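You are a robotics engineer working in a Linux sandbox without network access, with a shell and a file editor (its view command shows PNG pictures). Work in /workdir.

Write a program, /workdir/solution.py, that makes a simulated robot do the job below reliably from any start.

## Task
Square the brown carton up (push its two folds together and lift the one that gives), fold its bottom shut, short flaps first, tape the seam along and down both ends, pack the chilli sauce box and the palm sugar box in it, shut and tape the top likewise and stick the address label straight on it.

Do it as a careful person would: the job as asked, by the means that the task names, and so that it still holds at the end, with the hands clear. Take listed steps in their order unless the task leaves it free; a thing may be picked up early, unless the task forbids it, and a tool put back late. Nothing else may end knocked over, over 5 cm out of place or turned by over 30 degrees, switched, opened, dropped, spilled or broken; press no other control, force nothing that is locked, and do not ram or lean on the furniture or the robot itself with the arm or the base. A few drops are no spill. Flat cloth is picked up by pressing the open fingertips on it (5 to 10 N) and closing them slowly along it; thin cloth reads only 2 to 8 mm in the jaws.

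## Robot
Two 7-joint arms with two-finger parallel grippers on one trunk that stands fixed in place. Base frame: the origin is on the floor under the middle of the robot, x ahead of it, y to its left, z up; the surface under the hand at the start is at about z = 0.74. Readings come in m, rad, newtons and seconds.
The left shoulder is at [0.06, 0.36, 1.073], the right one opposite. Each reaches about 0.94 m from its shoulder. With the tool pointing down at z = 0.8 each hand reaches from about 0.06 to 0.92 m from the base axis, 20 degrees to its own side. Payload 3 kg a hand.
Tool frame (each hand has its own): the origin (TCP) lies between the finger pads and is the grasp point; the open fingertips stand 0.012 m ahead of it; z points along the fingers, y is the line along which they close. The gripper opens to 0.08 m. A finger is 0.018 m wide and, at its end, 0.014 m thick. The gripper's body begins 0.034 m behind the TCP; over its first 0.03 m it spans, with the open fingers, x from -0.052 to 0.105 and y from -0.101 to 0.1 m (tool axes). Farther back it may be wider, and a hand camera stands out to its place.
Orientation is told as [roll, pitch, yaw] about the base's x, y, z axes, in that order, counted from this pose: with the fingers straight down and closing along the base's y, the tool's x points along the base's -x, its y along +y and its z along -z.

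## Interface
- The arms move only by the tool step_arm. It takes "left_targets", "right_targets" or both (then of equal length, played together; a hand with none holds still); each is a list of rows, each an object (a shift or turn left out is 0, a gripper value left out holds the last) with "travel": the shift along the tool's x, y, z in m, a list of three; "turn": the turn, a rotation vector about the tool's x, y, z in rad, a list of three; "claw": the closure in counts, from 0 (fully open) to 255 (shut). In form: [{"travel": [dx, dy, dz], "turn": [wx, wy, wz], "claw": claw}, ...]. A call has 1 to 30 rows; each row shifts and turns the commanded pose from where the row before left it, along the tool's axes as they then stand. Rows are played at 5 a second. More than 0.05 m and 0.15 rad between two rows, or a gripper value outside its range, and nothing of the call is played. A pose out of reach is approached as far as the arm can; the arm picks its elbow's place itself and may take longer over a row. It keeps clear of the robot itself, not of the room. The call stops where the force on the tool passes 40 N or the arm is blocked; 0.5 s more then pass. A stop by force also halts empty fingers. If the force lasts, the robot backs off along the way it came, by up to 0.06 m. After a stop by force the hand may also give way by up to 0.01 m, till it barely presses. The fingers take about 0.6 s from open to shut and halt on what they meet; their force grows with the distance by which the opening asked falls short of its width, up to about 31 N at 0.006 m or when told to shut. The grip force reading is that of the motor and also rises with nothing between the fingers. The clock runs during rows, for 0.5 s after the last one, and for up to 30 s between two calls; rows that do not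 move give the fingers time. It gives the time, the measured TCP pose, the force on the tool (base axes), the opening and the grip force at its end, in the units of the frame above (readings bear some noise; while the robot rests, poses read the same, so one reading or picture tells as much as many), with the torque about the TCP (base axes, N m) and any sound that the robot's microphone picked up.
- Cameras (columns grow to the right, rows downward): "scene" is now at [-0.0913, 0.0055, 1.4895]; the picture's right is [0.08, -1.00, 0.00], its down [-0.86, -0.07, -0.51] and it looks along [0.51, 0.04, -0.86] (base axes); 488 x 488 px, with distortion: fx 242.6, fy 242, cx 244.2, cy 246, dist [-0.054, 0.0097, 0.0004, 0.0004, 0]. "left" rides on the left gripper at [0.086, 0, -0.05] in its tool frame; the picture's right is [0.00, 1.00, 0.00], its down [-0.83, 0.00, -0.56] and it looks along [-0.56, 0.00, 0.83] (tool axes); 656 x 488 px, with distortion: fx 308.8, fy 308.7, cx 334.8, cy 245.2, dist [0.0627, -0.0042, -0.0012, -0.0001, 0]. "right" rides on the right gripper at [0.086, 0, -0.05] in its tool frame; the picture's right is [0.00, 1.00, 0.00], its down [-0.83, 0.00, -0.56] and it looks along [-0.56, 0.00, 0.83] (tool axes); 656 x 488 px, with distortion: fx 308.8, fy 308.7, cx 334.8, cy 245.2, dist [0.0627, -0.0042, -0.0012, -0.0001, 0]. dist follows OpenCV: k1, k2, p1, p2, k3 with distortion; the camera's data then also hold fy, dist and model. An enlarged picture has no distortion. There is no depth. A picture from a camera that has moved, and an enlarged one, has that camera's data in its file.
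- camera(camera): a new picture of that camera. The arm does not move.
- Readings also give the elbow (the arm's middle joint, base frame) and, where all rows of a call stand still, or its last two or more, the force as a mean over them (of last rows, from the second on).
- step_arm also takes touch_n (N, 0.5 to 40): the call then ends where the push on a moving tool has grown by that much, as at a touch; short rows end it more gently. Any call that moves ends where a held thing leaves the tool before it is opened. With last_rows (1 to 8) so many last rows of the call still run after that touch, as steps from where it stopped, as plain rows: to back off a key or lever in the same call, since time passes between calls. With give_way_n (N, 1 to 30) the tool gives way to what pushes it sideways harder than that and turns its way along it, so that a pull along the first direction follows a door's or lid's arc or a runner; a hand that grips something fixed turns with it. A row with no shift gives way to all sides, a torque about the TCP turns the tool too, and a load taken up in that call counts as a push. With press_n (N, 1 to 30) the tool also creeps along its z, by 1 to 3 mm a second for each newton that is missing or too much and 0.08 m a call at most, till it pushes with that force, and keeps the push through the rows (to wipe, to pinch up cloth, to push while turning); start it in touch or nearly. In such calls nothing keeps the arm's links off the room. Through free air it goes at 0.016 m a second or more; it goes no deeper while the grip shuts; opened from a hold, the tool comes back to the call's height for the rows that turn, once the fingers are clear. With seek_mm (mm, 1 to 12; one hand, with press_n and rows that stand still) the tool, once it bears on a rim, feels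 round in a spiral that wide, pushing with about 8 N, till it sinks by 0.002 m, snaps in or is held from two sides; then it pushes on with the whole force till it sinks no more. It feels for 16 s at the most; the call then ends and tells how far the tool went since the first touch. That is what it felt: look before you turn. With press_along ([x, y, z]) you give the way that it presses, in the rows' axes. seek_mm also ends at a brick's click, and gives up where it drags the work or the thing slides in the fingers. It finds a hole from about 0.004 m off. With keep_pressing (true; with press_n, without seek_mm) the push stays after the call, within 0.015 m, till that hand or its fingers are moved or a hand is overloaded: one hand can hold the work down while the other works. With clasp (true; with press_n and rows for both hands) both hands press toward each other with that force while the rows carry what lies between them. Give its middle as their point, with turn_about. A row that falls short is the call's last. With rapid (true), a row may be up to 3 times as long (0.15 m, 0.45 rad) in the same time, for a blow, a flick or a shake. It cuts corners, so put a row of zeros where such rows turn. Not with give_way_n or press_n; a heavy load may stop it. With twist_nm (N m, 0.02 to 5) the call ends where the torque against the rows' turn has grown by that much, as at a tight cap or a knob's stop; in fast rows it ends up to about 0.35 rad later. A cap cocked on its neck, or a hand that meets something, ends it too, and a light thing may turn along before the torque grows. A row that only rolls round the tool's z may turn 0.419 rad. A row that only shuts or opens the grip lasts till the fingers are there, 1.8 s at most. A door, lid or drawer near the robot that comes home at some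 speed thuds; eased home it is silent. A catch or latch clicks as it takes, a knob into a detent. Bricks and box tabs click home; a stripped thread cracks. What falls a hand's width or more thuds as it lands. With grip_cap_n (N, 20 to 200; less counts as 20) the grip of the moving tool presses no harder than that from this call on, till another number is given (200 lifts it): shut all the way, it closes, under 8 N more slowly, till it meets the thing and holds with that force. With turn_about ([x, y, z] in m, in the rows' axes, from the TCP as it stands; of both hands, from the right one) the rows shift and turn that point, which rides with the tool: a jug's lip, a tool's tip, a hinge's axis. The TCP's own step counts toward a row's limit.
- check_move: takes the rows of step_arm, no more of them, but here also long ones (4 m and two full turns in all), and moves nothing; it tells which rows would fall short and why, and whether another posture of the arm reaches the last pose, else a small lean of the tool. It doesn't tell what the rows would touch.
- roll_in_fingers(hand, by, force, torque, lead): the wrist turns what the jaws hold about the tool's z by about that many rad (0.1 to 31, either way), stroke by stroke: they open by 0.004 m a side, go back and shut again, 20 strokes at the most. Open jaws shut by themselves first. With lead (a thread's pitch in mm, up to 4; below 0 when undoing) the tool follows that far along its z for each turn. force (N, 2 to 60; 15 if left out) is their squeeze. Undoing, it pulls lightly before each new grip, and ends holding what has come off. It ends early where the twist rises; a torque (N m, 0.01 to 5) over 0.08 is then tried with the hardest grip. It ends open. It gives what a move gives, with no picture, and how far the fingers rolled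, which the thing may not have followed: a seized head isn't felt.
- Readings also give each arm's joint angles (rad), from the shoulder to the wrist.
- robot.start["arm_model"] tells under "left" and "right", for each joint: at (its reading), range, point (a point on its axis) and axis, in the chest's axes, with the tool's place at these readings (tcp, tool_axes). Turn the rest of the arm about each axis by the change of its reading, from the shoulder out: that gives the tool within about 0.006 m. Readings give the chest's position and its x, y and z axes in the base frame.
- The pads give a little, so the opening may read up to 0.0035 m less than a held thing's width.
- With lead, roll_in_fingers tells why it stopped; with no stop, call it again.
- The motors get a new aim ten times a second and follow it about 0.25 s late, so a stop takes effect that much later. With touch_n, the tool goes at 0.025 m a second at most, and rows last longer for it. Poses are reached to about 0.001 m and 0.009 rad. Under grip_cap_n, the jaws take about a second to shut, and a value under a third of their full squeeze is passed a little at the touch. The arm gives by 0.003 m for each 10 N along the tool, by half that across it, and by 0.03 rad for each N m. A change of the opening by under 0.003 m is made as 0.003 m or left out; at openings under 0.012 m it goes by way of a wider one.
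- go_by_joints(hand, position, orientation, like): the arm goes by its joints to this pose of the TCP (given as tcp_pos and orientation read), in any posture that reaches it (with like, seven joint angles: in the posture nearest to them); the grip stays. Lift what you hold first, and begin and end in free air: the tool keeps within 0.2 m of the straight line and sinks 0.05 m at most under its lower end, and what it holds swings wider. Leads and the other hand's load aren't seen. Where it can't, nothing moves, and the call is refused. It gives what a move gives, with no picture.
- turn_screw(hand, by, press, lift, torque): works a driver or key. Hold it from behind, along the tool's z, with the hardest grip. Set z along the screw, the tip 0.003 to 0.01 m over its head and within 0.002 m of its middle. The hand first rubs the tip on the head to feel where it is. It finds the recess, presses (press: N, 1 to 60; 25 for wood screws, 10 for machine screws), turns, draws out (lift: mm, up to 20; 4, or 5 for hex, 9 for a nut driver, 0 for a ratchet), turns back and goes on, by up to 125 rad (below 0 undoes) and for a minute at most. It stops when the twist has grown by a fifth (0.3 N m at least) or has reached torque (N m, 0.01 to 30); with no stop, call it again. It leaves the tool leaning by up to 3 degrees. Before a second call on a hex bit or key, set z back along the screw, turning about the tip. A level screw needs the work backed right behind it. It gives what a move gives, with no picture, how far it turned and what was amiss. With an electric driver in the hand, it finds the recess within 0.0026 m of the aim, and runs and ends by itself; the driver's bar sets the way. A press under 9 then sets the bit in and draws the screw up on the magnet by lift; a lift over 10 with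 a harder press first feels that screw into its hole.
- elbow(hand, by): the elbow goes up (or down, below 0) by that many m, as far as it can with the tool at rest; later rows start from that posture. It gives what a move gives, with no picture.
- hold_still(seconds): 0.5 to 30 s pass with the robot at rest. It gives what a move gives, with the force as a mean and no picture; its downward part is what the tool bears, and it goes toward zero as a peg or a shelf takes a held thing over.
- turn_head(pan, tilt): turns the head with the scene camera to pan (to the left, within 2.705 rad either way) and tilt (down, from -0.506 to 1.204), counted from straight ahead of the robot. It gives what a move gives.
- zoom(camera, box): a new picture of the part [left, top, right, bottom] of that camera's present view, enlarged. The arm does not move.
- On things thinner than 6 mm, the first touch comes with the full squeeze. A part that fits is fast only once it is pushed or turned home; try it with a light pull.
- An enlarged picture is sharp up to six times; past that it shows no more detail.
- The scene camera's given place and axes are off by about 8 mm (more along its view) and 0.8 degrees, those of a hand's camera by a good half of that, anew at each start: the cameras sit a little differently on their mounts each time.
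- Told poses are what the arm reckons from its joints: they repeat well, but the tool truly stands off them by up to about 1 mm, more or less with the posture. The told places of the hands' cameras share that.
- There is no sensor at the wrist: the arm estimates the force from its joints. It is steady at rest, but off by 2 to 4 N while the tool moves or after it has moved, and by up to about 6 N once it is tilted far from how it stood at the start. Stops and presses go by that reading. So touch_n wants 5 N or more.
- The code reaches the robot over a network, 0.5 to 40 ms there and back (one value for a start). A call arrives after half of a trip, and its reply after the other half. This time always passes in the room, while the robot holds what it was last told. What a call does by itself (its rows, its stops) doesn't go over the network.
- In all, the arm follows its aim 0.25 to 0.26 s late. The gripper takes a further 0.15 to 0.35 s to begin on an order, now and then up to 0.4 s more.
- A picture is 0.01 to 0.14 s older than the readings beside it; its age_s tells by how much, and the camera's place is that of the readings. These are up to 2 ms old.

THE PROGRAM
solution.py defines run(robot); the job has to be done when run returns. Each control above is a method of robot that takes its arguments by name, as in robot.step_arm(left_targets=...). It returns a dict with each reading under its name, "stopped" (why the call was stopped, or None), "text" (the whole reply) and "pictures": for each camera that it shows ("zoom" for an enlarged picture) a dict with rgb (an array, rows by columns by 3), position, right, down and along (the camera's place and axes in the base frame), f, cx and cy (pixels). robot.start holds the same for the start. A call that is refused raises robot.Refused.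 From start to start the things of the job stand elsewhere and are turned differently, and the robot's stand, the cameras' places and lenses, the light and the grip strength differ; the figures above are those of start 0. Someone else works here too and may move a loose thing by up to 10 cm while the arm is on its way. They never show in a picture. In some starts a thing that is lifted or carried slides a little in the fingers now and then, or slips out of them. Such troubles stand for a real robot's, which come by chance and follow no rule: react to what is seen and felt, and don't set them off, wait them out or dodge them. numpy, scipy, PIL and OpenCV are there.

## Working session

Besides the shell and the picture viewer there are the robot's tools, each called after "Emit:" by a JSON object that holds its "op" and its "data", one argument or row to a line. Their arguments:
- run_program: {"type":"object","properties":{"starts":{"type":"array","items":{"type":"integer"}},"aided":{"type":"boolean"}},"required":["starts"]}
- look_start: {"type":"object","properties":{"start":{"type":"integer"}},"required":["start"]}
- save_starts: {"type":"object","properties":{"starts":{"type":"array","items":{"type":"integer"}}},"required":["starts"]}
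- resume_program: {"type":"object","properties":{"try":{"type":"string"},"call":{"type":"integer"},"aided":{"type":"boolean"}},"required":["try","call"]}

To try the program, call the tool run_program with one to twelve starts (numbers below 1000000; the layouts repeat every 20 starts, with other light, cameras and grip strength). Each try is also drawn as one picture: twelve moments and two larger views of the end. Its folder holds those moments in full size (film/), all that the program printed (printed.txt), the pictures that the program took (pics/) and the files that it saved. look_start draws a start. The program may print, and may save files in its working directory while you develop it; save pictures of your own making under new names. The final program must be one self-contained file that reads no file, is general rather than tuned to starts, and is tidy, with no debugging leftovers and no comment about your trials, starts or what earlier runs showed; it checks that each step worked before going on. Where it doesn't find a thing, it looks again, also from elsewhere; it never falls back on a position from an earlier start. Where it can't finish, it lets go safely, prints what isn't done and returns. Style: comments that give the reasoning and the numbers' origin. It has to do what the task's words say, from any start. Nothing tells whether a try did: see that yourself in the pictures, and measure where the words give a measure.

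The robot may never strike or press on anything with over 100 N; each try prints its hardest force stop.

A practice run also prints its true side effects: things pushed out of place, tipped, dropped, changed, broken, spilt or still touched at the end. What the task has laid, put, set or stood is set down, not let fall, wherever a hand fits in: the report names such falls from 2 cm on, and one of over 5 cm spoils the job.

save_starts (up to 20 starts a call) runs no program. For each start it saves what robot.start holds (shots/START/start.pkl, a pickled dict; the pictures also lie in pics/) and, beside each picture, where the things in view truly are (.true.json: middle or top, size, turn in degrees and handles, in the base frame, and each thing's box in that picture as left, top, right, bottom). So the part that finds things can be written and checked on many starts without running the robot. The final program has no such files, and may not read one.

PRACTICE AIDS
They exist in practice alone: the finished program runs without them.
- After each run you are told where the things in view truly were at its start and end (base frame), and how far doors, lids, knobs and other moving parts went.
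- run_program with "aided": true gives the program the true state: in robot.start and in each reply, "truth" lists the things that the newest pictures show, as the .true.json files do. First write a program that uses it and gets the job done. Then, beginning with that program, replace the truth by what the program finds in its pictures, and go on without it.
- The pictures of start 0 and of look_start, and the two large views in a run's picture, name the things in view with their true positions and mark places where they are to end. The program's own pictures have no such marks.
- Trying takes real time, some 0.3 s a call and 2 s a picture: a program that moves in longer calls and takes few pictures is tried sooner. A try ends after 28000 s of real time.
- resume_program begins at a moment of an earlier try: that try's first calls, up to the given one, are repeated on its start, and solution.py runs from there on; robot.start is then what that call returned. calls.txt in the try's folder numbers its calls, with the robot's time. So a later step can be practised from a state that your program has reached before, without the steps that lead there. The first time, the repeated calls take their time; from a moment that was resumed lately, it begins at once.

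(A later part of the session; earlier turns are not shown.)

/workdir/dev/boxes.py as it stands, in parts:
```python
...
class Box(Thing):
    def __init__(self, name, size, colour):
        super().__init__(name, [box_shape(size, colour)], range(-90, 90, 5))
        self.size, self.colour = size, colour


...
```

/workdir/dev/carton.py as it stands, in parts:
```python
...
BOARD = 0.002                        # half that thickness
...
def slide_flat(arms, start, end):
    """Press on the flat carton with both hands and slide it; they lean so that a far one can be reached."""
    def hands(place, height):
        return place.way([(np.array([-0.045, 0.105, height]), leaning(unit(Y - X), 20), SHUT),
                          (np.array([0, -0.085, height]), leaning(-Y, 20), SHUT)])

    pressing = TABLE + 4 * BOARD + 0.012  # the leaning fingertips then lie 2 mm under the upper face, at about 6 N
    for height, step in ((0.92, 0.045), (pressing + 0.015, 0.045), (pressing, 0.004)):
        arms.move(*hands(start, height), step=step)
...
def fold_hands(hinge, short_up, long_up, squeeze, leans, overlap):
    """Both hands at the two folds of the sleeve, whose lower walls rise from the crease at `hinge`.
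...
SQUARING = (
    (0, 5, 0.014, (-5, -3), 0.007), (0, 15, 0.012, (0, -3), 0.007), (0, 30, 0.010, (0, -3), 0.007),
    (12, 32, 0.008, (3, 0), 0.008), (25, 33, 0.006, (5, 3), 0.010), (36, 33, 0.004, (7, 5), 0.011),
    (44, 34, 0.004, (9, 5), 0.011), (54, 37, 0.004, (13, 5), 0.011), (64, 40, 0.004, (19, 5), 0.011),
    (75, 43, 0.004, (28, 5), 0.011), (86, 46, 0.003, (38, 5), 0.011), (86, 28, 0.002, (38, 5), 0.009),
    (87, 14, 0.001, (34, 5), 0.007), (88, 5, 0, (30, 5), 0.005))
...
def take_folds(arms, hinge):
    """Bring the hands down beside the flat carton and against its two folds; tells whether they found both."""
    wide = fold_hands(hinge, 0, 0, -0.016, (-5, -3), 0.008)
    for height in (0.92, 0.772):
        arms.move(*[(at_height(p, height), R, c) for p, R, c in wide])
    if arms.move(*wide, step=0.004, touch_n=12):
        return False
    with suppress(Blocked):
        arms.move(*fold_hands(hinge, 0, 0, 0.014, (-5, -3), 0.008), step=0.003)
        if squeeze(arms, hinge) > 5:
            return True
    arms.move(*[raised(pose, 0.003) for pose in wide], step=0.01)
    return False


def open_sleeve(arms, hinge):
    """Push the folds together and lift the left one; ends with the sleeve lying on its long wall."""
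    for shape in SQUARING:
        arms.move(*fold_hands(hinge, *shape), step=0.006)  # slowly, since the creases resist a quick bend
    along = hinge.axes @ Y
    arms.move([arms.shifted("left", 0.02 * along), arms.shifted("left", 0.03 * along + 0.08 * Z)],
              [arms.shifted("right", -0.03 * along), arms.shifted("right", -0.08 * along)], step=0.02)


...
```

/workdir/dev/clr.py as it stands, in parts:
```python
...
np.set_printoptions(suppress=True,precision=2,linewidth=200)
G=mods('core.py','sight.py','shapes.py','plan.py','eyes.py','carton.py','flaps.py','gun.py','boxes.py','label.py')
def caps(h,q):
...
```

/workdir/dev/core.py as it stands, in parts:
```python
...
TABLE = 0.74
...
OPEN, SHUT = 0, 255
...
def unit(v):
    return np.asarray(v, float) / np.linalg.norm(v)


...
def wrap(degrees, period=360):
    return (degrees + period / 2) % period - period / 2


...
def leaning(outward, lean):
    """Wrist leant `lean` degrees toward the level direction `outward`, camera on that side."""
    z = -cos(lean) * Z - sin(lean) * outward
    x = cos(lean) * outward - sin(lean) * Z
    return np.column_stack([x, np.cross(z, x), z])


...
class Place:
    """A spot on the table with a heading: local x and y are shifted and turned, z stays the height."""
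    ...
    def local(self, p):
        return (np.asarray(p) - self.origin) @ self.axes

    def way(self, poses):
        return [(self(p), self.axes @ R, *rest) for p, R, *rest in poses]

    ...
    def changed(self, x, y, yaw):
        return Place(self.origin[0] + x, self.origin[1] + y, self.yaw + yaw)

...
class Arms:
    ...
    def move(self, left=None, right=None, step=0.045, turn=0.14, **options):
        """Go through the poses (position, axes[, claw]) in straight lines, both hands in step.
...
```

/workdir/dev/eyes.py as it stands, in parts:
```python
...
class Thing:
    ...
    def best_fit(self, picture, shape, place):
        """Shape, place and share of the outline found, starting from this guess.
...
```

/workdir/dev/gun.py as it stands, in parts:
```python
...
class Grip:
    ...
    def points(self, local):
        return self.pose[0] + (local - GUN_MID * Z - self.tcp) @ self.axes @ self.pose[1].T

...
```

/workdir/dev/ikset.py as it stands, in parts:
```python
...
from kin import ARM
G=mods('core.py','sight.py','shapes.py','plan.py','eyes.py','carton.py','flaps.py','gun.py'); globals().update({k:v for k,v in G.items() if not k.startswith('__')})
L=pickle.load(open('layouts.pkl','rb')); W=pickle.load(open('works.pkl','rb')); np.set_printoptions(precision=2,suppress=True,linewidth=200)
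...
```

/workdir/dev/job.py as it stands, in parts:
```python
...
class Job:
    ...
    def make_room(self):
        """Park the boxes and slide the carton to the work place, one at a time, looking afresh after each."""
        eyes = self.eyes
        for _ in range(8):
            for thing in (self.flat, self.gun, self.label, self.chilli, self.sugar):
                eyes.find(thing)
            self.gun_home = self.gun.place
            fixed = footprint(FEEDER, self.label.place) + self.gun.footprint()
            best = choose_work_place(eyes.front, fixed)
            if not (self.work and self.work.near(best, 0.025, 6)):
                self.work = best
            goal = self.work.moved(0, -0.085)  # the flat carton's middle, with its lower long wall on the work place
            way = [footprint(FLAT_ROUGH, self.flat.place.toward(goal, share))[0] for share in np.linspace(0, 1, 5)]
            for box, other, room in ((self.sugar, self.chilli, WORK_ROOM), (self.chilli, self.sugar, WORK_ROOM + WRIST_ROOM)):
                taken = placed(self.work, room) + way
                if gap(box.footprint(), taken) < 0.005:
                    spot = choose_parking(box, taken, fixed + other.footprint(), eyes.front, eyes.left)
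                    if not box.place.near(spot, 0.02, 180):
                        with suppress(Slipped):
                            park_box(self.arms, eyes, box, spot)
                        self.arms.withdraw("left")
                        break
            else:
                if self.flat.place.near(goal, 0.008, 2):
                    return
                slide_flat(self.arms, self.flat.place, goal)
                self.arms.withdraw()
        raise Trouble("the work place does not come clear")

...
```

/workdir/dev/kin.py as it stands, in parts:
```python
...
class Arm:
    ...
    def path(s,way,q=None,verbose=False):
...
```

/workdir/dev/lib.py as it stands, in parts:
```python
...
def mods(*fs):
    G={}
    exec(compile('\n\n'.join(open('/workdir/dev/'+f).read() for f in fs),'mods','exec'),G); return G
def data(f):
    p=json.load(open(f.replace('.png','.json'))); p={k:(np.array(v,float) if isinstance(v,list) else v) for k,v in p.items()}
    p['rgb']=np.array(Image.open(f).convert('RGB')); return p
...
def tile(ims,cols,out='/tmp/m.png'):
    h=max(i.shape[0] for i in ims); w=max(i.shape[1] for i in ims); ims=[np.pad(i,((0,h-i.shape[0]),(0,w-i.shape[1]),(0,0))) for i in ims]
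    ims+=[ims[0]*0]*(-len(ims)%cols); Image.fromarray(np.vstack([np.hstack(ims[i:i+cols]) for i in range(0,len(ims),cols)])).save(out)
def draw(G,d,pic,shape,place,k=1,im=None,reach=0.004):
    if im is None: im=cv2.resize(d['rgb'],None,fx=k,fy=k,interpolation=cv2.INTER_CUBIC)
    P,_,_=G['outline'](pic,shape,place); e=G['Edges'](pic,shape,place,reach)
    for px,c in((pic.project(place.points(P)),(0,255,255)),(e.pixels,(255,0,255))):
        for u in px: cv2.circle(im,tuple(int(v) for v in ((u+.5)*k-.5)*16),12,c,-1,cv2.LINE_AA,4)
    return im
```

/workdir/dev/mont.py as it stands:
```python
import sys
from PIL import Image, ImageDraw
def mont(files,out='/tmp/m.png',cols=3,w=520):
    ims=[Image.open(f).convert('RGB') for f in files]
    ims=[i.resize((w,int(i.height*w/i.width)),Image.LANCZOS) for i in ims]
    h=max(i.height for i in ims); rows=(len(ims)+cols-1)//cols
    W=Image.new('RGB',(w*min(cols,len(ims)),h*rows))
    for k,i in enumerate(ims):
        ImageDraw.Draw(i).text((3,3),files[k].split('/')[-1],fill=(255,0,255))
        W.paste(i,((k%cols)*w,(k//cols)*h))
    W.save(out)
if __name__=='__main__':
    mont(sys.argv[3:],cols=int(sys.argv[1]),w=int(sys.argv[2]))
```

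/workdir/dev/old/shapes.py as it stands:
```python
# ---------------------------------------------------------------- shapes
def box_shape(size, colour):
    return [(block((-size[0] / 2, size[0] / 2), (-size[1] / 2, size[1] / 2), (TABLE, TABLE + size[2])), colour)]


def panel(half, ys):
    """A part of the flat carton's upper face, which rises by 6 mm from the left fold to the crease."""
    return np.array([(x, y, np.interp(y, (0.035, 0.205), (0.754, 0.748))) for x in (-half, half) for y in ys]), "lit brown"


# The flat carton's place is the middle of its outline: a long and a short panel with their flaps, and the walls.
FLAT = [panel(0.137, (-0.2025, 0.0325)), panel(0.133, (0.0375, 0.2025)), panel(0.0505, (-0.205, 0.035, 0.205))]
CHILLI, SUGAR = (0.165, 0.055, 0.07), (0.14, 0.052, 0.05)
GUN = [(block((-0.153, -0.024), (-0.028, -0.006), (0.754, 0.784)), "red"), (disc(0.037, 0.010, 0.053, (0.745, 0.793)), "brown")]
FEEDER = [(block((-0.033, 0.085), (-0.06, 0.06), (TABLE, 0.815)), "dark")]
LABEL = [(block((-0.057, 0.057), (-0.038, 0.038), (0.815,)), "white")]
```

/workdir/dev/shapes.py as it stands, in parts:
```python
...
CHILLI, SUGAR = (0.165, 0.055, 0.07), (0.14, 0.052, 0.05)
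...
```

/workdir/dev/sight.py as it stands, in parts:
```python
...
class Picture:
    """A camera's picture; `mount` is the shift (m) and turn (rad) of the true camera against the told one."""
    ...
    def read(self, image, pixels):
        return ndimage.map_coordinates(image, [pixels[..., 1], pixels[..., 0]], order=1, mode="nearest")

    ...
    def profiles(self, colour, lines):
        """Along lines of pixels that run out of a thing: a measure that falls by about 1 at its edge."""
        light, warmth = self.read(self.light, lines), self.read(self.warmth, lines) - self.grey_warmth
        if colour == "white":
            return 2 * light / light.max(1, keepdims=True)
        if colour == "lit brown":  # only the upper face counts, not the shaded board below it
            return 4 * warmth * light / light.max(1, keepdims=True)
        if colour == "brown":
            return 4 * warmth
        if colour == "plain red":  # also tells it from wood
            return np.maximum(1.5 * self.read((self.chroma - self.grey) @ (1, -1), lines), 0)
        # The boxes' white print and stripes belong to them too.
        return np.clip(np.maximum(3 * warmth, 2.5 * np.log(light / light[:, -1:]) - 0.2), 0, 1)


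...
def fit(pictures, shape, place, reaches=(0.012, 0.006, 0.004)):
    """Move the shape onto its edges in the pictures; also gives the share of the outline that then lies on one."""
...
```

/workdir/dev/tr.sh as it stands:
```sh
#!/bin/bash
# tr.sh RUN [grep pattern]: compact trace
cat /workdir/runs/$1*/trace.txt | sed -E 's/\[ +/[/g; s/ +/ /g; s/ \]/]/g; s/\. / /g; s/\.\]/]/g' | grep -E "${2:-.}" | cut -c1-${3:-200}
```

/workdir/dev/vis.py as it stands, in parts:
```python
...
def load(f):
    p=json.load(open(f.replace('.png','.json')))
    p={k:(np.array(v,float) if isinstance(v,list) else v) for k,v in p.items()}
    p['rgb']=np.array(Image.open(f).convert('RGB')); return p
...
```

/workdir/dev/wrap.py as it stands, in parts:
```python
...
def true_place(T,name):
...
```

Emit:
{"op": "resume_program", "data": {
  "try": "095_start211",
  "call": 88,
  "aided": true
}}

```text
start 211: the program ran to its end; ended at 102 s after 14 calls; force stops 1, the hardest at 40 N; side effects: kit carton is still touched; kit carton back is still touched; picture: runs/097_start211/film.png
truly, at the start (base frame, m): brown carton middle [0.553, -0.16, 0.742], turned -76.0 degrees; chilli sauce box middle [0.554, 0.027, 0.775], turned -5.0 degrees; brown carton inside top [0.51, -0.171, 0.828], turned -76.0 degrees; palm sugar box middle [0.564, 0.216, 0.765], turned -96.0 degrees; address label middle [0.763, 0.015, 0.815], turned -74.0 degrees; brown carton back bottom flap middle [0.503, -0.348, 0.752], turned to 0.0 degrees (shut 90.0, open 0.0); brown carton back wall middle [0.594, -0.325, 0.752], turned to 178.0 degrees (shut 90.0, open 0.0); brown carton front bottom flap middle [0.462, -0.183, 0.742], turned to 0.0 degrees (shut 90.0, open 0.0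); brown carton left bottom flap middle [0.457, -0.148, 0.749], turned to 0.0 degrees (shut 90.0, open 0.0); brown carton left wall middle [0.545, -0.126, 0.749], turned to 2.0 degrees (shut 90.0, open 0.0); label feeder middle [0.788, 0.022, 0.777], turned -74.0 degrees; brown carton back top flap middle [0.685, -0.303, 0.752], turned to 0.0 degrees (shut 90.0, open 0.0); brown carton front top flap middle [0.644, -0.138, 0.742], turned to 0.0 degrees (shut 90.0, open 0.0); brown carton left top flap middle [0.632, -0.105, 0.749], turned to 0.0 degrees (shut 90.0, open 0.0); jar lid middle [0.665, 0.52, 0.755], turned -90.0 degrees
truly, at the end (base frame, m): brown carton middle [0.554, -0.094, 0.784], turned -75.0 degrees; brown carton inside top [0.519, -0.135, 0.865], turned -75.0 degrees; palm sugar box middle [0.677, 0.228, 0.765], turned -58.0 degrees; address label middle [0.764, 0.013, 0.815], turned -74.0 degrees; brown carton left wall middle [0.547, -0.068, 0.833], turned to 22.9 degrees (shut 90.0, open 0.0); brown carton right wall middle [0.607, -0.285, 0.745], turned to 22.9 degrees (shut 90.0, open 0.0); brown carton back wall middle [0.6, -0.259, 0.795], turned to 157.1 degrees (shut 90.0, open 0.0); brown carton left top flap middle [0.634, -0.044, 0.833], turned to -0.0 degrees (shut 90.0, open 0.0); brown carton left bottom flap middle [0.46, -0.091, 0.833], turned to 0.2 degrees (shut 90.0, open 0.0); brown carton right top flap middle [0.693, -0.261, 0.745], turned to 0.0 degrees (shut 90.0, open 0.0); brown carton right bottom flap middle [0.52, -0.308, 0.745], turned to 0.0 degrees (shut 90.0, open 0.0); brown carton back top flap middle [0.69, -0.234, 0.795], turned to -0.0 degrees (shut 90.0, open 0.0); brown carton back bottom flap middle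 [0.509, -0.283, 0.795], turned to -0.0 degrees (shut 90.0, open 0.0); brown carton front top flap middle [0.645, -0.069, 0.784], turned to 0.0 degrees (shut 90.0, open 0.0); brown carton front bottom flap middle [0.464, -0.118, 0.784], turned to 0.1 degrees (shut 90.0, open 0.0); label feeder middle [0.789, 0.02, 0.777], turned -74.0 degrees
truly, parts that move: brown carton back bottom flap turns from 90 (shut) to 0 (open) degrees: 0 at the start, 0 to 0 on the way, -0 at the end; brown carton back wall turns from 90 (shut) to 0 (open) degrees: 178 at the start, 157.1 to 178 on the way, 157.1 at the end; brown carton front bottom flap turns from 90 (shut) to 0 (open) degrees: 0 at the start, 0 to 0.1 on the way, 0.1 at the end; brown carton left bottom flap turns from 90 (shut) to 0 (open) degrees: 0 at the start, 0 to 0.2 on the way, 0.2 at the end; brown carton left wall turns from 90 (shut) to 0 (open) degrees: 2 at the start, 2 to 22.9 on the way, 22.9 at the end; brown carton back top flap turns from 90 (shut) to 0 (open) degrees: 0 at the start, 0 to 0 on the way, -0 at the end; brown carton front top flap turns from 90 (shut) to 0 (open) degrees: 0 at the start, 0 to 0 on the way, 0 at the end; brown carton left top flap turns from 90 (shut) to 0 (open) degrees: 0 at the start, 0 to 0 on the way, -0 at the end
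[ 0.6302 -0.3664  0.755 ] [ 0.6307 -0.3737  0.7546]
0.09 [-4.8 17.3  0. ] [  4.9 -17.8  -0.5] 0.7548 [('right wall', 0.756), ('left wall', 0.792), ('back wall', 0.768)]
0.18 [-6.3 18.   0.9] [  5.2 -19.2  -0.7] 0.7548 [('right wall', 0.757), ('left wall', 0.796), ('back wall', 0.769)]
0.27 [-6.9 21.   1. ] [  6.2 -21.1  -1.6] 0.7546 [('right wall', 0.758), ('left wall', 0.8), ('back wall', 0.77)]
0.36 [-8.6 22.2  1.4] [  7.  -22.3  -1.8] 0.7548 [('right wall', 0.759), ('left wall', 0.804), ('back wall', 0.772)]
stopped in row 1 (right hand): the force on the tool passed its limit at 40 N (the readings are from after the stop); the commanded pose is now the measured one
0.45 [-2.1  3.7  1.9] [ 0.9 -4.6 -0.5] 0.7544 [('right wall', 0.749), ('left wall', 0.813), ('back wall', 0.781)]
0.55 [-6.2 19.6  4.8] [  4.6 -19.4   0.5] 0.7558 [('left wall', 0.833), ('right wall', 0.745), ('back wall', 0.795)]
```

```bash
cd /workdir/dev; python3 - <<'E'
import re
s=open('carton.py').read()
s=s.replace('''        return place.way([(np.array([-0.045, 0.105, height]), leaning(unit(Y - X), 20), SHUT),
                          (np.array([0, -0.085, height]), leaning(-Y, 20), SHUT)])

    pressing = TABLE + 4 * BOARD + 0.012  # the leaning fingertips then lie 2 mm under the upper face, at about 6 N
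''','''        return place.way([(np.array([-0.045, 0.105, height]), leaning(unit(Y - X), 20), SHUT),
                          (np.array([0, -0.085, height + 0.0025]), leaning(-Y, 20), SHUT)])

    pressing = 0.761  # the leaning fingertips then lie 3 mm under the upper face, which is higher on the right: 8 N each
''')
s=s.replace('''    for shape in SQUARING:
        arms.move(*fold_hands(hinge, *shape), step=0.006)  # slowly, since the creases resist a quick bend
''','''    for shape in SQUARING:
        try:
            arms.move(*fold_hands(hinge, *shape), step=0.006)  # slowly, since the creases resist a quick bend
        except Blocked:  # stiff creases let the sleeve rise flat and then snap open, and that jolt stops the arms
            arms.move(*fold_hands(hinge, *shape), step=0.003)
''')
open('carton.py','w').write(s)
s=open('job.py').read()
s=s.replace('''                slide_flat(self.arms, self.flat.place, goal)
''','''                with suppress(Blocked):
                    slide_flat(self.arms, self.flat.place, goal)
''')
open('job.py','w').write(s)
E
./tr.sh 095_start214 . 200 | tail -42; ls /workdir/runs/095_start214/pics | tail -20; cat findset.py
```

```text
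44 zoom find guesses:631 scene
# find label (0.7045, 0.0419, -13.5 deg) err 0.5 0.0 0.5 1.00
45 zoom find guesses:631 scene
# find chilli (0.5148, 0.0339, 22.4 deg) err 0.7 -0.5 -0.6 0.99
46 zoom find guesses:631 scene
47 camera guesses pictures:623 scene
48 zoom find guesses:637 scene
# find palm (0.6308, 0.2255, -59.6 deg) err -0.3 0.5 0.4 1.00
# work (0.5010, -0.0800, 15.0 deg)
49 54 step grip_box approach:674 l[0.516 0.033 0.89] F[1 -1 -0] w0.0800 q[0.2 0.3 0.4 2.2 -0.2 0.7 1.2] 
50 camera grip_box approach:674 left
# approach chilli (0.5142, 0.0344, 22.6 deg) err 0.3 0.3 -0.4 0.99
51 55 step park_box grip_box:1217 l[0.515 0.034 0.836] F[1 1 1] w0.0800 q[0.3 0.4 0.3 2.2 -0.3 0.6 1.2] 
52 57 step park_box grip_box:1218 l[0.516 0.034 0.799] F[0 -0 1] w0.0800 q[0.3 0.5 0.3 2.2 -0.3 0.5 1.2] 
53 59 step park_box grip_box:1219 l[0.516 0.034 0.799] F[1 0 1] w0.0550 q[0.3 0.5 0.3 2.2 -0.3 0.5 1.2] 
54 63 step make_room park_box:1236 l[0.707 0.237 0.814] F[1 -0 -4] w0.0550 q[-0.2 0.7 0.4 1.8 -0.4 0.7 -0.6] 
55 65 step make_room park_box:1238 l[0.707 0.238 0.8] F[2 -0 -5] w0.0550 q[-0.2 0.8 0.4 1.8 -0.4 0.7 -0.6] stopped in row 9 (left hand): the force on the tool changed by as much as was asked; the comm
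56 66 step make_room park_box:1239 l[0.707 0.238 0.8] F[2 0 0] w0.0710 q[-0.2 0.8 0.4 1.8 -0.4 0.7 -0.6] 
57 68 step make_room withdraw:234 l[0.707 0.238 1.05] F[2 -1 0] w0.0710 q[-0.3 0.4 0.5 1.6 -0.2 1.2 -0.7] 
58 70 go_b make_room withdraw:235 l[0.42 0.33 1.08] F[2 -0 1] w0.0710 q[0 -0.6 0 2.6 0 1.1 0.1] 
59 zoom find guesses:631 scene
# find carton (0.5638, -0.2632, -15.2 deg) err -0.5 0.8 -0.2 1.00
60 zoom find guesses:631 scene
# find gun (0.6031, -0.6512, -16.2 deg) err 4.0 0.9 -0.2 0.27
61 zoom find guesses:631 scene
# find label (0.7045, 0.0419, -13.5 deg) err 0.5 0.0 0.5 1.00
62 zoom find guesses:631 scene
63 camera guesses pictures:623 scene
64 zoom find guesses:637 scene
65 74 step pictures look_down:617 l[0.394 0.25 1.12] F[1 -1 -0] w0.0710 q[0.1 -0.7 0.2 2.6 0.1 1.2 0.2] 
66 camera pictures look_down:618 left
67 76 step pictures look_down:617 l[0.392 -0.049 1.119] F[2 0 -0] w0.0710 q[0.2 -0.1 0.6 2.1 0.1 1.2 0.8] 
68 camera pictures look_down:618 left
69 79 go_b pictures withdraw:235 l[0.421 0.33 1.08] F[1 -0 1] w0.0710 q[0 -0.6 0 2.6 0 1.1 0.1] 
70 80 step pictures look_down:617 r[0.394 -0.6 1.119] F[-0 -1 0] w0.0800 q[-0.4 -0.5 -0.2 2.4 -0.1 1.2 -0.5] 
71 camera pictures look_down:618 right
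72 82 step pictures look_down:617 r[0.393 -0.3 1.12] F[-0 -2 -0] w0.0800 q[-0.1 -0.7 0.2 2.6 0.2 1.3 0] 
73 camera pictures look_down:618 right
74 84 go_b pictures withdraw:235 r[0.45 -0.521 1.14] F[1 -0 0] w0.0800 q[-0.3 -0.4 -0.1 2.3 -0 1.2 -0.4] 
75 zoom :0 scene
76 85 step :0 l[0.42 0.33 1.08] F[1 -1 1] w0.0800 q[0 -0.6 0 2.6 0 1.1 0.1] 
77 85 step :0 r[0.45 -0.52 1.14] F[0 -1 0] w0.0800 q[-0.3 -0.4 -0.1 2.3 -0 1.2 -0.4] 
068_zoom.json
068_zoom.png
069_zoom.json
069_zoom.png
070_zoom.json
070_zoom.png
071_scene.json
071_scene.png
072_zoom.json
072_zoom.png
074_left.json
074_left.png
076_left.json
076_left.png
080_right.json
080_right.png
082_right.json
082_right.png
084_zoom.json
084_zoom.png
import sys,re; sys.path.insert(0,'/workdir/dev')
from lib import *
G=mods('core.py','sight.py','shapes.py'); globals().update({k:v for k,v in G.items() if k[0]!='_'})
src=open('/workdir/dev/wrap.py').read(); exec(src[src.index('def true_place'):src.index('def err')])
TH={'flat carton':(FLAT_ROUGH,range(-90,90,4)),'tape gun':(GUN,range(-180,180,6)),'address label':(LABEL,range(-60,61,5)),'chilli sauce box':(box_shape(CHILLI,'red'),range(-90,90,5)),'palm sugar box':(box_shape(SUGAR,'yellow'),range(-90,90,5))}
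def one(a):
    f,T,names=a; pic=Picture(data(f),np.zeros(6)); front,left=table_edges(pic); o=[]
    for n in names:
        Q=true_place(T,n)
        if not Q: o.append('?'); continue
        r=[i for i,P in enumerate(search(pic,TH[n][0],(front,front+.55),(left-1.2,left),TH[n][1])) if np.linalg.norm(P.origin-Q.origin)<0.04 and abs(wrap(P.yaw-Q.yaw,180))<8]
        o.append(str(r[0]) if r else 'X')
    return f.split('/')[3]+'/'+f.split('/')[-1][:3]+':'+''.join(o)
if __name__=='__main__':
    names=[n for n in TH if len(sys.argv)<3 or sys.argv[2] in n]; jobs=[]
    for run in sorted(glob.glob('/workdir/runs/'+sys.argv[1])):
        try: T=pickle.load(open(run+'/truth.pkl','rb'))
        except Exception: continue
        zs=sorted(glob.glob(run+'/pics/*_scene.png'))[1:]; calls=[]
        for l in open(run+'/trace.txt'):
            w=l.split()
            if l.startswith('# STEP 1'): break
            if len(w)>1 and w[1]=='camera' and w[-1]=='scene': calls.append(int(w[0]))
        for k in {0,len(calls)-1}: jobs.append((zs[k],T[calls[k]][1],names))
    if sys.argv[1]=='shots': jobs=[('/workdir/shots/%d/pics/000_scene.png'%i,things('/workdir/shots/%d/pics/*.true.json'%i),names) for i in range(20)]
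    from multiprocessing import Pool
    print(*Pool(2).map(one,jobs))
```

```bash
cd /workdir/dev; rm -f /tmp/m.png; R=/workdir/runs/095_start214/pics; python3 mont.py 2 600 $R/072_zoom.png $R/074_left.png $R/084_zoom.png $R/071_scene.png; cat lib.py | head -60; cat ikset.py | head -40
```

```text
import json,glob,pickle,sys,time
import numpy as np, cv2
from PIL import Image
def mods(*fs):
    G={}
    exec(compile('\n\n'.join(open('/workdir/dev/'+f).read() for f in fs),'mods','exec'),G); return G
def data(f):
    p=json.load(open(f.replace('.png','.json'))); p={k:(np.array(v,float) if isinstance(v,list) else v) for k,v in p.items()}
    p['rgb']=np.array(Image.open(f).convert('RGB')); return p
def things(pat): return {t['name']:t for f in sorted(glob.glob(pat))[::-1] for t in json.load(open(f))['things']}
def tile(ims,cols,out='/tmp/m.png'):
    h=max(i.shape[0] for i in ims); w=max(i.shape[1] for i in ims); ims=[np.pad(i,((0,h-i.shape[0]),(0,w-i.shape[1]),(0,0))) for i in ims]
    ims+=[ims[0]*0]*(-len(ims)%cols); Image.fromarray(np.vstack([np.hstack(ims[i:i+cols]) for i in range(0,len(ims),cols)])).save(out)
def draw(G,d,pic,shape,place,k=1,im=None,reach=0.004):
    if im is None: im=cv2.resize(d['rgb'],None,fx=k,fy=k,interpolation=cv2.INTER_CUBIC)
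    P,_,_=G['outline'](pic,shape,place); e=G['Edges'](pic,shape,place,reach)
    for px,c in((pic.project(place.points(P)),(0,255,255)),(e.pixels,(255,0,255))):
        for u in px: cv2.circle(im,tuple(int(v) for v in ((u+.5)*k-.5)*16),12,c,-1,cv2.LINE_AA,4)
    return im
from lib import *
from kin import ARM
G=mods('core.py','sight.py','shapes.py','plan.py','eyes.py','carton.py','flaps.py','gun.py'); globals().update({k:v for k,v in G.items() if not k.startswith('__')})
L=pickle.load(open('layouts.pkl','rb')); W=pickle.load(open('works.pkl','rb')); np.set_printoptions(precision=2,suppress=True,linewidth=200)
def way2(gun,carton,grip,px,py):
    toe=gun(*GUN_TOE[:2],TABLE+.0005); a=carton.local(toe); way=[]
    for pitch, swing, back, lift in (
            (0, 0, 0, 0), (10, 0, 0.3, 0), (18, 0.03, 0.7, 0), (26, 0.08, 1, 0), (33, 0.15, 1, 0), (40, 0.23, 1, 0), (48, 0.31, 1, 0), (55, 0.4, 1, 0),
            (62, 0.48, 1, 0), (69, 0.56, 1, 0.001), (76, 0.68, 1, 0.008), (83, 0.82, 1, 0.02), (90, 1, 1, 0.04)):
        axes = rot(Z, gun.yaw + swing * (carton.yaw + 180 - gun.yaw)) @ rot(Y, pitch); s=np.clip((pitch-18)/50,0,1)
        way.append(grip.hand(GUN_TOE, carton(a[0]+back*(px-a[0]),a[1]+s*(py-a[1]),a[2]+lift), axes))
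    return way
def roll(carton,rim,pts): return carton.way([Grip().hand(ROLLER, np.array([0, y, rim + 2 * BOARD + z]),np.column_stack([(0, -sin(lean), -cos(lean)), (0, -cos(lean), sin(lean)), -X])) for y,z,lean in pts])
A=ARM['right']
if __name__=='__main__':
  for i in (0,1,2,6,7,10,12,14,17,19):
    gun=Place(*L[i]['gun']); c=Place(*W[i][1]); print(i,gun,c)
    for name,way in [('old',raising_way(gun,c.yaw,Grip()))]+[(p,way2(gun,c,Grip(),*p)) for p in((0.03,-.25),(0.08,-0.28))]:
        q,e=A.ik(*raised(way[0],.25),np.array(GUN_POSTURE),it=60,null=0)
        w,m,out=A.path([raised(way[0],.1)]+way+roll(c,RIM_UPRIGHT,[(-.166,-.04,-30),(-.14,-.04,-62)]),q)
        print('   ',name,'err %.3f'%w,m,'elbow y max %.2f'%max(A.fk(o[1])[2][3][1] for o in out),'zmin %.2f'%min(A.fk(o[1])[2][3][2] for o in out))
```

View /tmp/m.png

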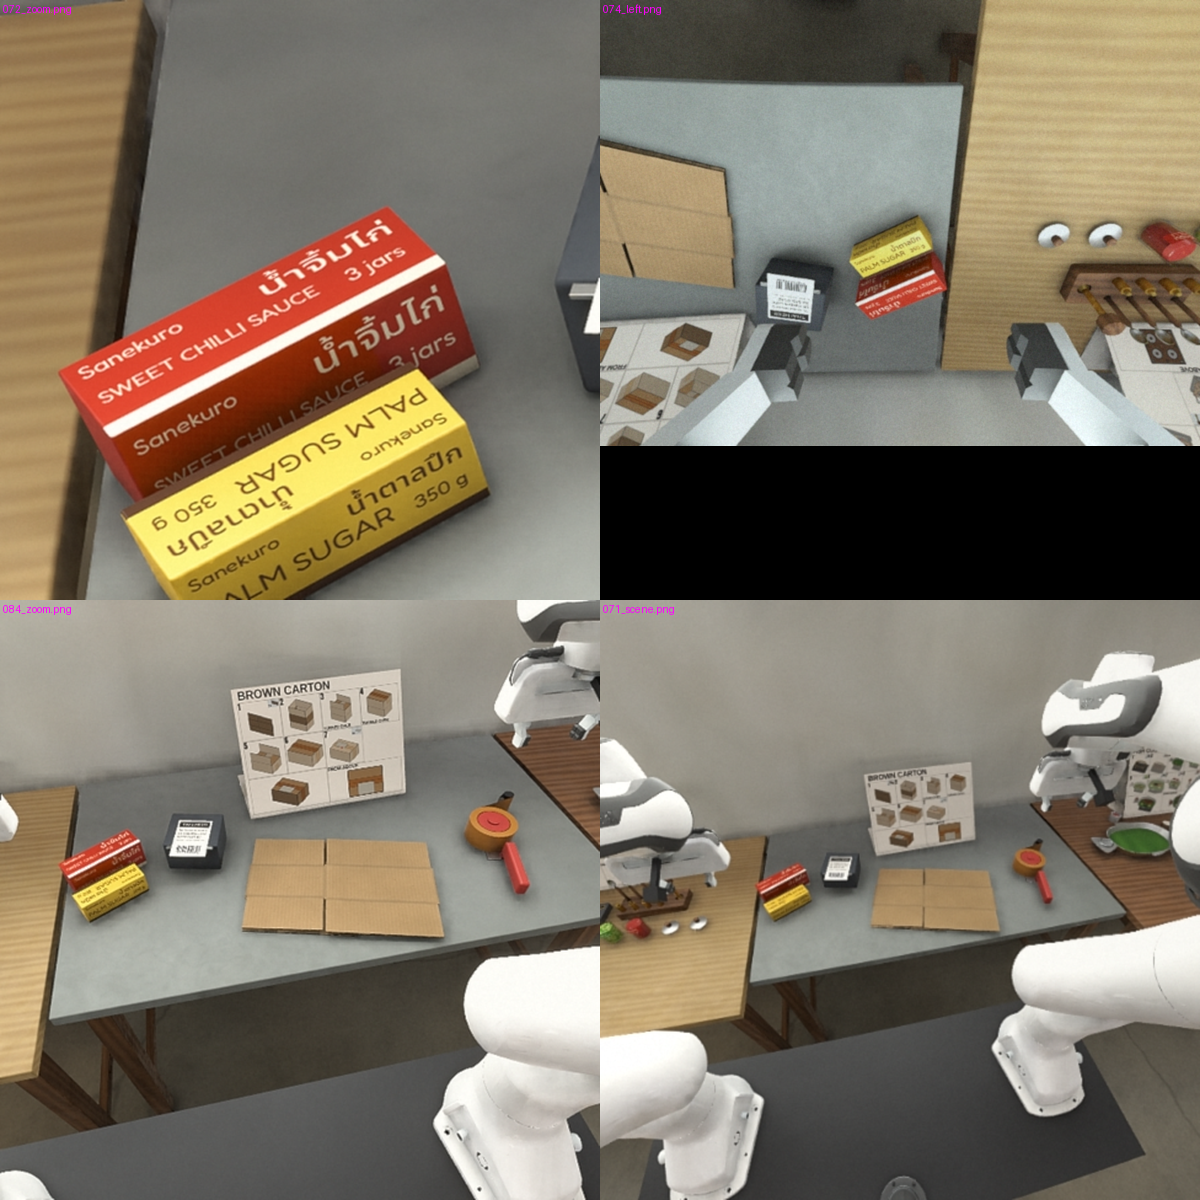

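```bash
cd /workdir/dev; cat locset.py; ls /workdir/runs | tail -40 | tr '\n' ' '; du -sh /workdir/runs; df -h /workdir | tail -1; ls /workdir/runs/095_start214/pics | head -12; cat /workdir/runs/095_start214/pics/072_zoom.json | head -c 600
```

```text
"""all locate pictures of runs, with mounts and truth"""
import sys,re; sys.path.insert(0,'/workdir/dev')
from lib import *
G=mods('core.py','sight.py','shapes.py','plan.py','eyes.py','carton.py'); globals().update({k:v for k,v in G.items() if k[0]!='_'})
src=open('/workdir/dev/wrap.py').read(); exec(src[src.index('def true_place'):src.index('def err')])
def shape_of(state,step):
    rim=RIM_BOTTOM_UP if step<4 else RIM_UPRIGHT
    if state=='opened': return LYING
    if state in('standing on its flaps','upright'): return open_shape(rim)
    if 'far flap' in state: return open_shape(rim,(0,45))
    if 'flaps spread' in state: return open_shape(rim,(45,45))
    return shut_shape(rim)
def cases(pat):
    for run in sorted(glob.glob('/workdir/runs/'+pat)):
        try: T=pickle.load(open(run+'/truth.pkl','rb')); S=pickle.load(open(sorted(glob.glob(run+'/state*.pkl'))[-1],'rb'))
        except Exception: continue
        zs=sorted(glob.glob(run+'/pics/*_zoom.png'),key=lambda f:int(f.split('/')[-1].split('_')[0])); k=-1; step=0
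        for l in open(run+'/trace.txt'):
            w=l.split()
            if len(w)>1 and w[1]=='zoom': k+=1; call=int(w[0])
            if l.startswith('# STEP'): step=int(w[2])
            m=re.match(r'# locate (.*) carton \((.*), (.*), (.*) deg\)',l)
            if m and k<len(zs):
                Q=true_place(T[call][1],'carton') if call in T else None
                W=[t['now'] for n,t in T.get(call,(0,{}))[1].items() if n in('brown carton left wall','brown carton right wall')]
                if Q and m.group(1)!='opened':
                    L,R=[T[call][1].get('brown carton %s wall'%n) for n in('left','right')]
                    if L and R:
                        v=np.array(L['centre'])-R['centre']; Q=Place(*(np.array(L['centre'])+R['centre'])[:2]/2,wrap(np.degrees(np.arctan2(-v[0],v[1]))-15,180)+15)
                yield dict(skew=90-W[0] if W else 0,run=run.split('/')[-1],call=call,file=zs[k],mount=S['mounts']['scene'],state=m.group(1),step=step,shape=shape_of(m.group(1),step),est=Place(*map(float,m.groups()[1:])),true=Q)
if __name__=='__main__':
    ims=[]; show=sys.argv[2].split(',') if len(sys.argv)>2 else []
    for c in cases(sys.argv[1]):
        d=data(c['file']); pic=Picture(d,c['mount']); Q=c['true'] or c['est']
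        ly=c['state']=='opened'; P,s=fit([pic],c['shape'],Sleeve(Q.changed(0.006,-0.006,2),17 if ly else 0,ly),(0.02,0.012,0.006,0.004)); tag='%s:%d'%(c['run'].split('start')[1],c['call'])
        print(tag,c['state'][:14].ljust(14),'%5.1f %5.1f %5.1f'%(*Q.local(P.origin)[:2]*1000,P.yaw-Q.yaw),'skew %.1f/%.1f'%(P.skew,c['skew']),'%.2f'%s,'' if c['true'] else '?')
        if tag in show: ims.append(draw(G,d,pic,c['shape'],P))
    if ims: tile(ims,3)
085_start24 086_start4 087_start4 088_start204 088_start210 088_start217 088_start219 089_start10 090_start200 090_start204 090_start206 090_start210 090_start217 090_start219 091_start0 091_start10 091_start19 091_start6 092_start0 092_start10 092_start19 092_start6 093_start0 093_start10 093_start19 093_start6 094_start0 094_start10 094_start19 094_start6 095_start200 095_start204 095_start206 095_start211 095_start212 095_start214 095_start218 095_start219 096_start211 097_start211 1.7G	/workdir/runs
/dev/vda        252G  3.2G   78G   4% /
000_left.json
000_left.png
000_right.json
000_right.png
000_scene.json
000_scene.png
005_scene.json
005_scene.png
006_scene.json
006_scene.png
007_zoom.json
007_zoom.png
{"position": [-0.0806, -0.017, 1.5041], "right": [-0.199, -0.98, 0.0], "down": [-0.7355, 0.1493, -0.6609], "along": [0.6477, -0.1315, -0.7505], "f": 1783.1, "cx": 934.3, "cy": 410.3, "age_s": 0.052}
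```

```bash
cd /workdir/dev; cat > boxset.py <<'E'
"""all box pictures of runs, with mounts and truth"""
import sys,re; sys.path.insert(0,'/workdir/dev')
from lib import *
G=mods('core.py','sight.py','shapes.py','plan.py','eyes.py','boxes.py'); globals().update({k:v for k,v in G.items() if k[0]!='_'})
src=open('/workdir/dev/wrap.py').read(); exec(src[src.index('def true_place'):src.index('def err')])
N={'chilli':('chilli sauce box',CHILLI,'red'),'palm':('palm sugar box',SUGAR,'yellow')}
def cases(pat):
    for run in sorted(glob.glob('/workdir/runs/'+pat)):
        try: T=pickle.load(open(run+'/truth.pkl','rb')); S=pickle.load(open(sorted(glob.glob(run+'/state*.pkl'))[-1],'rb')) 
        except Exception: continue
        if not S['mounts']: continue
        fs={c:sorted(glob.glob(run+'/pics/*_%s.png'%c),key=lambda f:int(f.split('/')[-1].split('_')[0])) for c in('zoom','left')}; k={'zoom':-1,'left':0}; seen=set()
        for l in open(run+'/trace.txt'):
            w=l.split()
            if len(w)>1 and w[1]=='zoom': k['zoom']+=1; call=int(w[0]); cam='zoom'
            if len(w)>1 and w[1]=='camera' and w[-1]=='left': k['left']+=1; call=int(w[0]); cam='left'
            m=re.match(r'# (find|approach) (chilli|palm) \((.*), (.*), (.*) deg\)',l)
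            if m and k[cam]<len(fs[cam]) and call in T:
                n=m.group(2); Q=true_place(T[call][1],N[n][0]); o='palm' if n=='chilli' else 'chilli'
                if not Q or (cam,repr(Q)) in seen: continue
                seen.add((cam,repr(Q)))
                yield dict(tag='%s:%d'%(run.split('/')[-1].replace('_start','/'),call),file=fs[cam][k[cam]],mount=S['mounts']['scene' if cam=='zoom' else cam],name=n,true=Q,other=true_place(T[call][1],N[o][0]),cam=cam)
def one(c):
    d=data(c['file']); pic=Picture(d,c['mount']); Q=c['true']; o='palm' if c['name']=='chilli' else 'chilli'
    b=Box(*N[c['name']]); b.other=Box(*N[o]); b.other.place=c['other']
    _,P,s=b.best_fit(pic,b.shape,Q.changed(0.005,-0.005,2))
    return (*Q.local(P.origin)[:2]*1000,P.yaw-Q.yaw,s)
if __name__=='__main__':
    C=[c for p in sys.argv[1:] for c in cases(p)]
    C.append(dict(tag='214x',file='/workdir/runs/095_start214/pics/072_zoom.png',mount=pickle.load(open('/workdir/runs/095_start214/state0.pkl','rb'))['mounts'] or {'scene':np.zeros(6)},name='chilli',true=Place(0.707,0.238,-60),other=Place(0.6308,0.2255,-59.6),cam='zoom')); C[-1]['mount']=C[-1]['mount']['scene']
    from multiprocessing import Pool
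    R=np.array(Pool(2).map(one,C)); np.set_printoptions(precision=2,suppress=True,linewidth=200)
    for n in N:
        for cam in('zoom','left'):
            m=np.array([c['name']==n and c['cam']==cam for c in C]); r=R[m]
            print(n,cam,m.sum(),'rms',np.sqrt((r[:,:3]**2).mean(0)),'max',np.abs(r[:,:3]).max(0),'share',np.percentile(r[:,3],(0,5,20,50)))
    for i in np.argsort(R[:,3])[:8]: print(C[i]['tag'],C[i]['name'],C[i]['cam'],R[i])
E
python3 boxset.py '07*' '08*' '09[0-5]*'
```

```text
Traceback (most recent call last):
  File "/workdir/dev/boxset.py", line 32, in <module>
    R=np.array(Pool(2).map(one,C)); np.set_printoptions(precision=2,suppress=True,linewidth=200)
               ~~~~~~~~~~~^^^^^^^
_pickle.PicklingError: Can't pickle <class 'Place'>: attribute lookup Place on builtins failed
```

```bash
cd /workdir/dev; sed -i 's/^def one(c):/def one(i):\n    c=C[i]/; s/map(one,C)/map(one,range(len(C)))/' boxset.py; python3 boxset.py '07*' '08*' '09[0-5]*'
```

```text
chilli zoom 48 rms [3.12 1.86 0.69] max [9.89 5.2  2.86] share [0.   0.62 0.78 0.96]
chilli left 33 rms [1.65 0.89 0.59] max [6.83 1.83 2.  ] share [0.   0.78 0.91 0.98]
palm zoom 43 rms [2.78 1.94 0.95] max [9.14 5.   5.07] share [0.   0.74 0.86 0.99]
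palm left 28 rms [1.47 1.3  0.61] max [5. 5. 2.] share [0.   0.84 0.88 0.98]
083/24:288 chilli zoom [7.98 4.55 2.86 0.  ]
083/24:290 chilli left [ 6.83 -1.83  2.    0.  ]
083/24:306 palm left [-5.  5.  2.  0.]
083/24:304 palm zoom [-5.  5.  2.  0.]
094/0:54 chilli zoom [ 9.89 -2.68  0.63  0.47]
094/0:38 palm zoom [9.14 2.94 5.07 0.49]
095/206:81 chilli zoom [2.08 0.87 0.4  0.61]
214x chilli zoom [2.76 5.2  0.96 0.65]
```

```bash
cd /workdir/dev; python3 - <<'E'
s=open('boxes.py').read()
s=s.replace('''        self.size, self.colour = size, colour
''','''        self.size, self.colour, self.other = size, colour, None

    def best_fit(self, picture, shape, place):
        """What lies against the other box in the picture, or is hidden by it, does not count."""
        if not self.other.place:
            return super().best_fit(picture, shape, place)
        return shape, *fit([picture], shape + [(place.local(self.other.place.points(self.other.shape[0][0])), None)], place)
''')
open('boxes.py','w').write(s)
E
python3 boxset.py '07*' '08[0-24-9]*' '09[0-5]*'
python3 - <<'E'
s=open('/workdir/dev/sight.py').read()
s=s.replace('''        if colour == "plain red":  # also tells it from wood
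            return np.maximum(1.5 * self.read((self.chroma - self.grey) @ (1, -1), lines), 0)
        # The boxes' white print and stripes belong to them too.
        return np.clip(np.maximum(3 * warmth, 2.5 * np.log(light / light[:, -1:]) - 0.2), 0, 1)
''','''        redness = 1.5 * self.read((self.chroma - self.grey) @ (1, -1), lines)  # tells red from wood
        if colour == "plain red":
            return np.maximum(redness, 0)
        # The boxes' white print and stripes belong to them too.
        return np.clip(np.maximum(redness if colour == "red" else 3 * warmth, 2.5 * np.log(light / light[:, -1:]) - 0.2), 0, 1)
''')
open('/workdir/dev/sight.py','w').write(s)
E
python3 boxset.py '07*' '08[0-24-9]*' '09[0-5]*'
```

```text
chilli zoom 47 rms [2.66 1.75 0.59] max [6.51 5.19 1.4 ] share [0.47 0.71 0.88 0.97]
chilli left 32 rms [1.15 0.85 0.48] max [2.35 1.79 1.12] share [0.84 0.86 0.92 0.99]
palm zoom 42 rms [2.71 1.81 0.91] max [9.14 3.84 5.07] share [0.49 0.79 0.86 0.99]
palm left 27 rms [1.15 0.91 0.49] max [2.31 1.78 0.8 ] share [0.83 0.86 0.88 0.98]
094/0:54 chilli zoom [ 5.09 -2.54  1.12  0.47]
094/0:38 palm zoom [9.14 2.94 5.07 0.49]
093/6:63 chilli zoom [-3.92  1.21 -0.14  0.69]
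095/206:81 chilli zoom [2.16 0.89 0.42 0.7 ]
090/204:72 chilli zoom [ 3.17 -1.83  0.37  0.72]
093/0:38 palm zoom [ 2.05 -1.39  0.04  0.74]
077/24:32 palm zoom [-0.88  0.97 -0.24  0.79]
094/10:73 chilli zoom [-0.93 -1.92  0.35  0.79]
chilli zoom 47 rms [2.95 1.75 0.73] max [9.76 4.87 1.78] share [0.76 0.84 0.94 0.96]
chilli left 32 rms [1.16 0.83 0.49] max [2.41 1.85 1.14] share [0.82 0.83 0.94 0.98]
palm zoom 42 rms [2.71 1.81 0.91] max [9.14 3.84 5.07] share [0.49 0.79 0.86 0.99]
palm left 27 rms [1.15 0.91 0.49] max [2.31 1.78 0.8 ] share [0.83 0.86 0.88 0.98]
094/0:38 palm zoom [9.14 2.94 5.07 0.49]
093/0:38 palm zoom [ 2.05 -1.39  0.04  0.74]
095/206:81 chilli zoom [2.06 0.87 0.36 0.76]
077/24:32 palm zoom [-0.88  0.97 -0.24  0.79]
093/6:30 palm zoom [-2.43 -3.49 -0.87  0.8 ]
094/10:73 chilli zoom [-0.75 -2.05  0.34  0.8 ]
093/10:47 palm zoom [ 0.04 -0.5   0.92  0.8 ]
094/6:30 palm zoom [-2.34 -3.07 -0.84  0.8 ]
```

```bash
cd /workdir/dev; cat > /tmp/v.py <<'E'
import sys; sys.path.insert(0,'/workdir/dev')
from boxset import *
ims=[]
for c in [c for p in('094*','093*','095*') for c in cases(p)]:
    if c['tag'] in sys.argv[1:]:
        d=data(c['file']); pic=Picture(d,c['mount']); o='palm' if c['name']=='chilli' else 'chilli'
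        b=Box(*N[c['name']]); b.other=Box(*N[o]); b.other.place=c['other']
        for g in (c['true'].changed(.005,-.005,2),c['true']):
            _,P,s=b.best_fit(pic,b.shape,g); print(c['tag'],c['mount'].round(4),P,s)
        ims.append(draw(G,d,pic,b.shape,P))
tile(ims,2)
E
python3 /tmp/v.py 094/0:38 093/0:38 095/206:81 094/0:54
```

```text
094/0:38 [ 0.0149  0.0036 -0.0061  0.0194 -0.0012 -0.0246] (0.4632, 0.3333, -169.9 deg) 0.4918032786885246
094/0:38 [ 0.0149  0.0036 -0.0061  0.0194 -0.0012 -0.0246] (0.4631, 0.3385, -174.3 deg) 0.7377049180327869
094/0:54 [ 0.0149  0.0036 -0.0061  0.0194 -0.0012 -0.0246] (0.6294, 0.3748, -28.3 deg) 0.9541984732824428
094/0:54 [ 0.0149  0.0036 -0.0061  0.0194 -0.0012 -0.0246] (0.6292, 0.3747, -28.3 deg) 0.9849624060150376
093/0:38 [ 0.0088  0.0032 -0.0055  0.0197  0.0062 -0.0156] (0.4698, 0.3382, -175.0 deg) 0.7377049180327869
093/0:38 [ 0.0088  0.0032 -0.0055  0.0197  0.0062 -0.0156] (0.4698, 0.3382, -175.0 deg) 0.7377049180327869
095/206:81 [-0.0007  0.0001 -0.0081  0.0029  0.0024  0.0004] (0.8038, 0.2873, 150.4 deg) 0.7642276422764228
095/206:81 [-0.0007  0.0001 -0.0081  0.0029  0.0024  0.0004] (0.8039, 0.2873, 150.4 deg) 0.7886178861788617
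```

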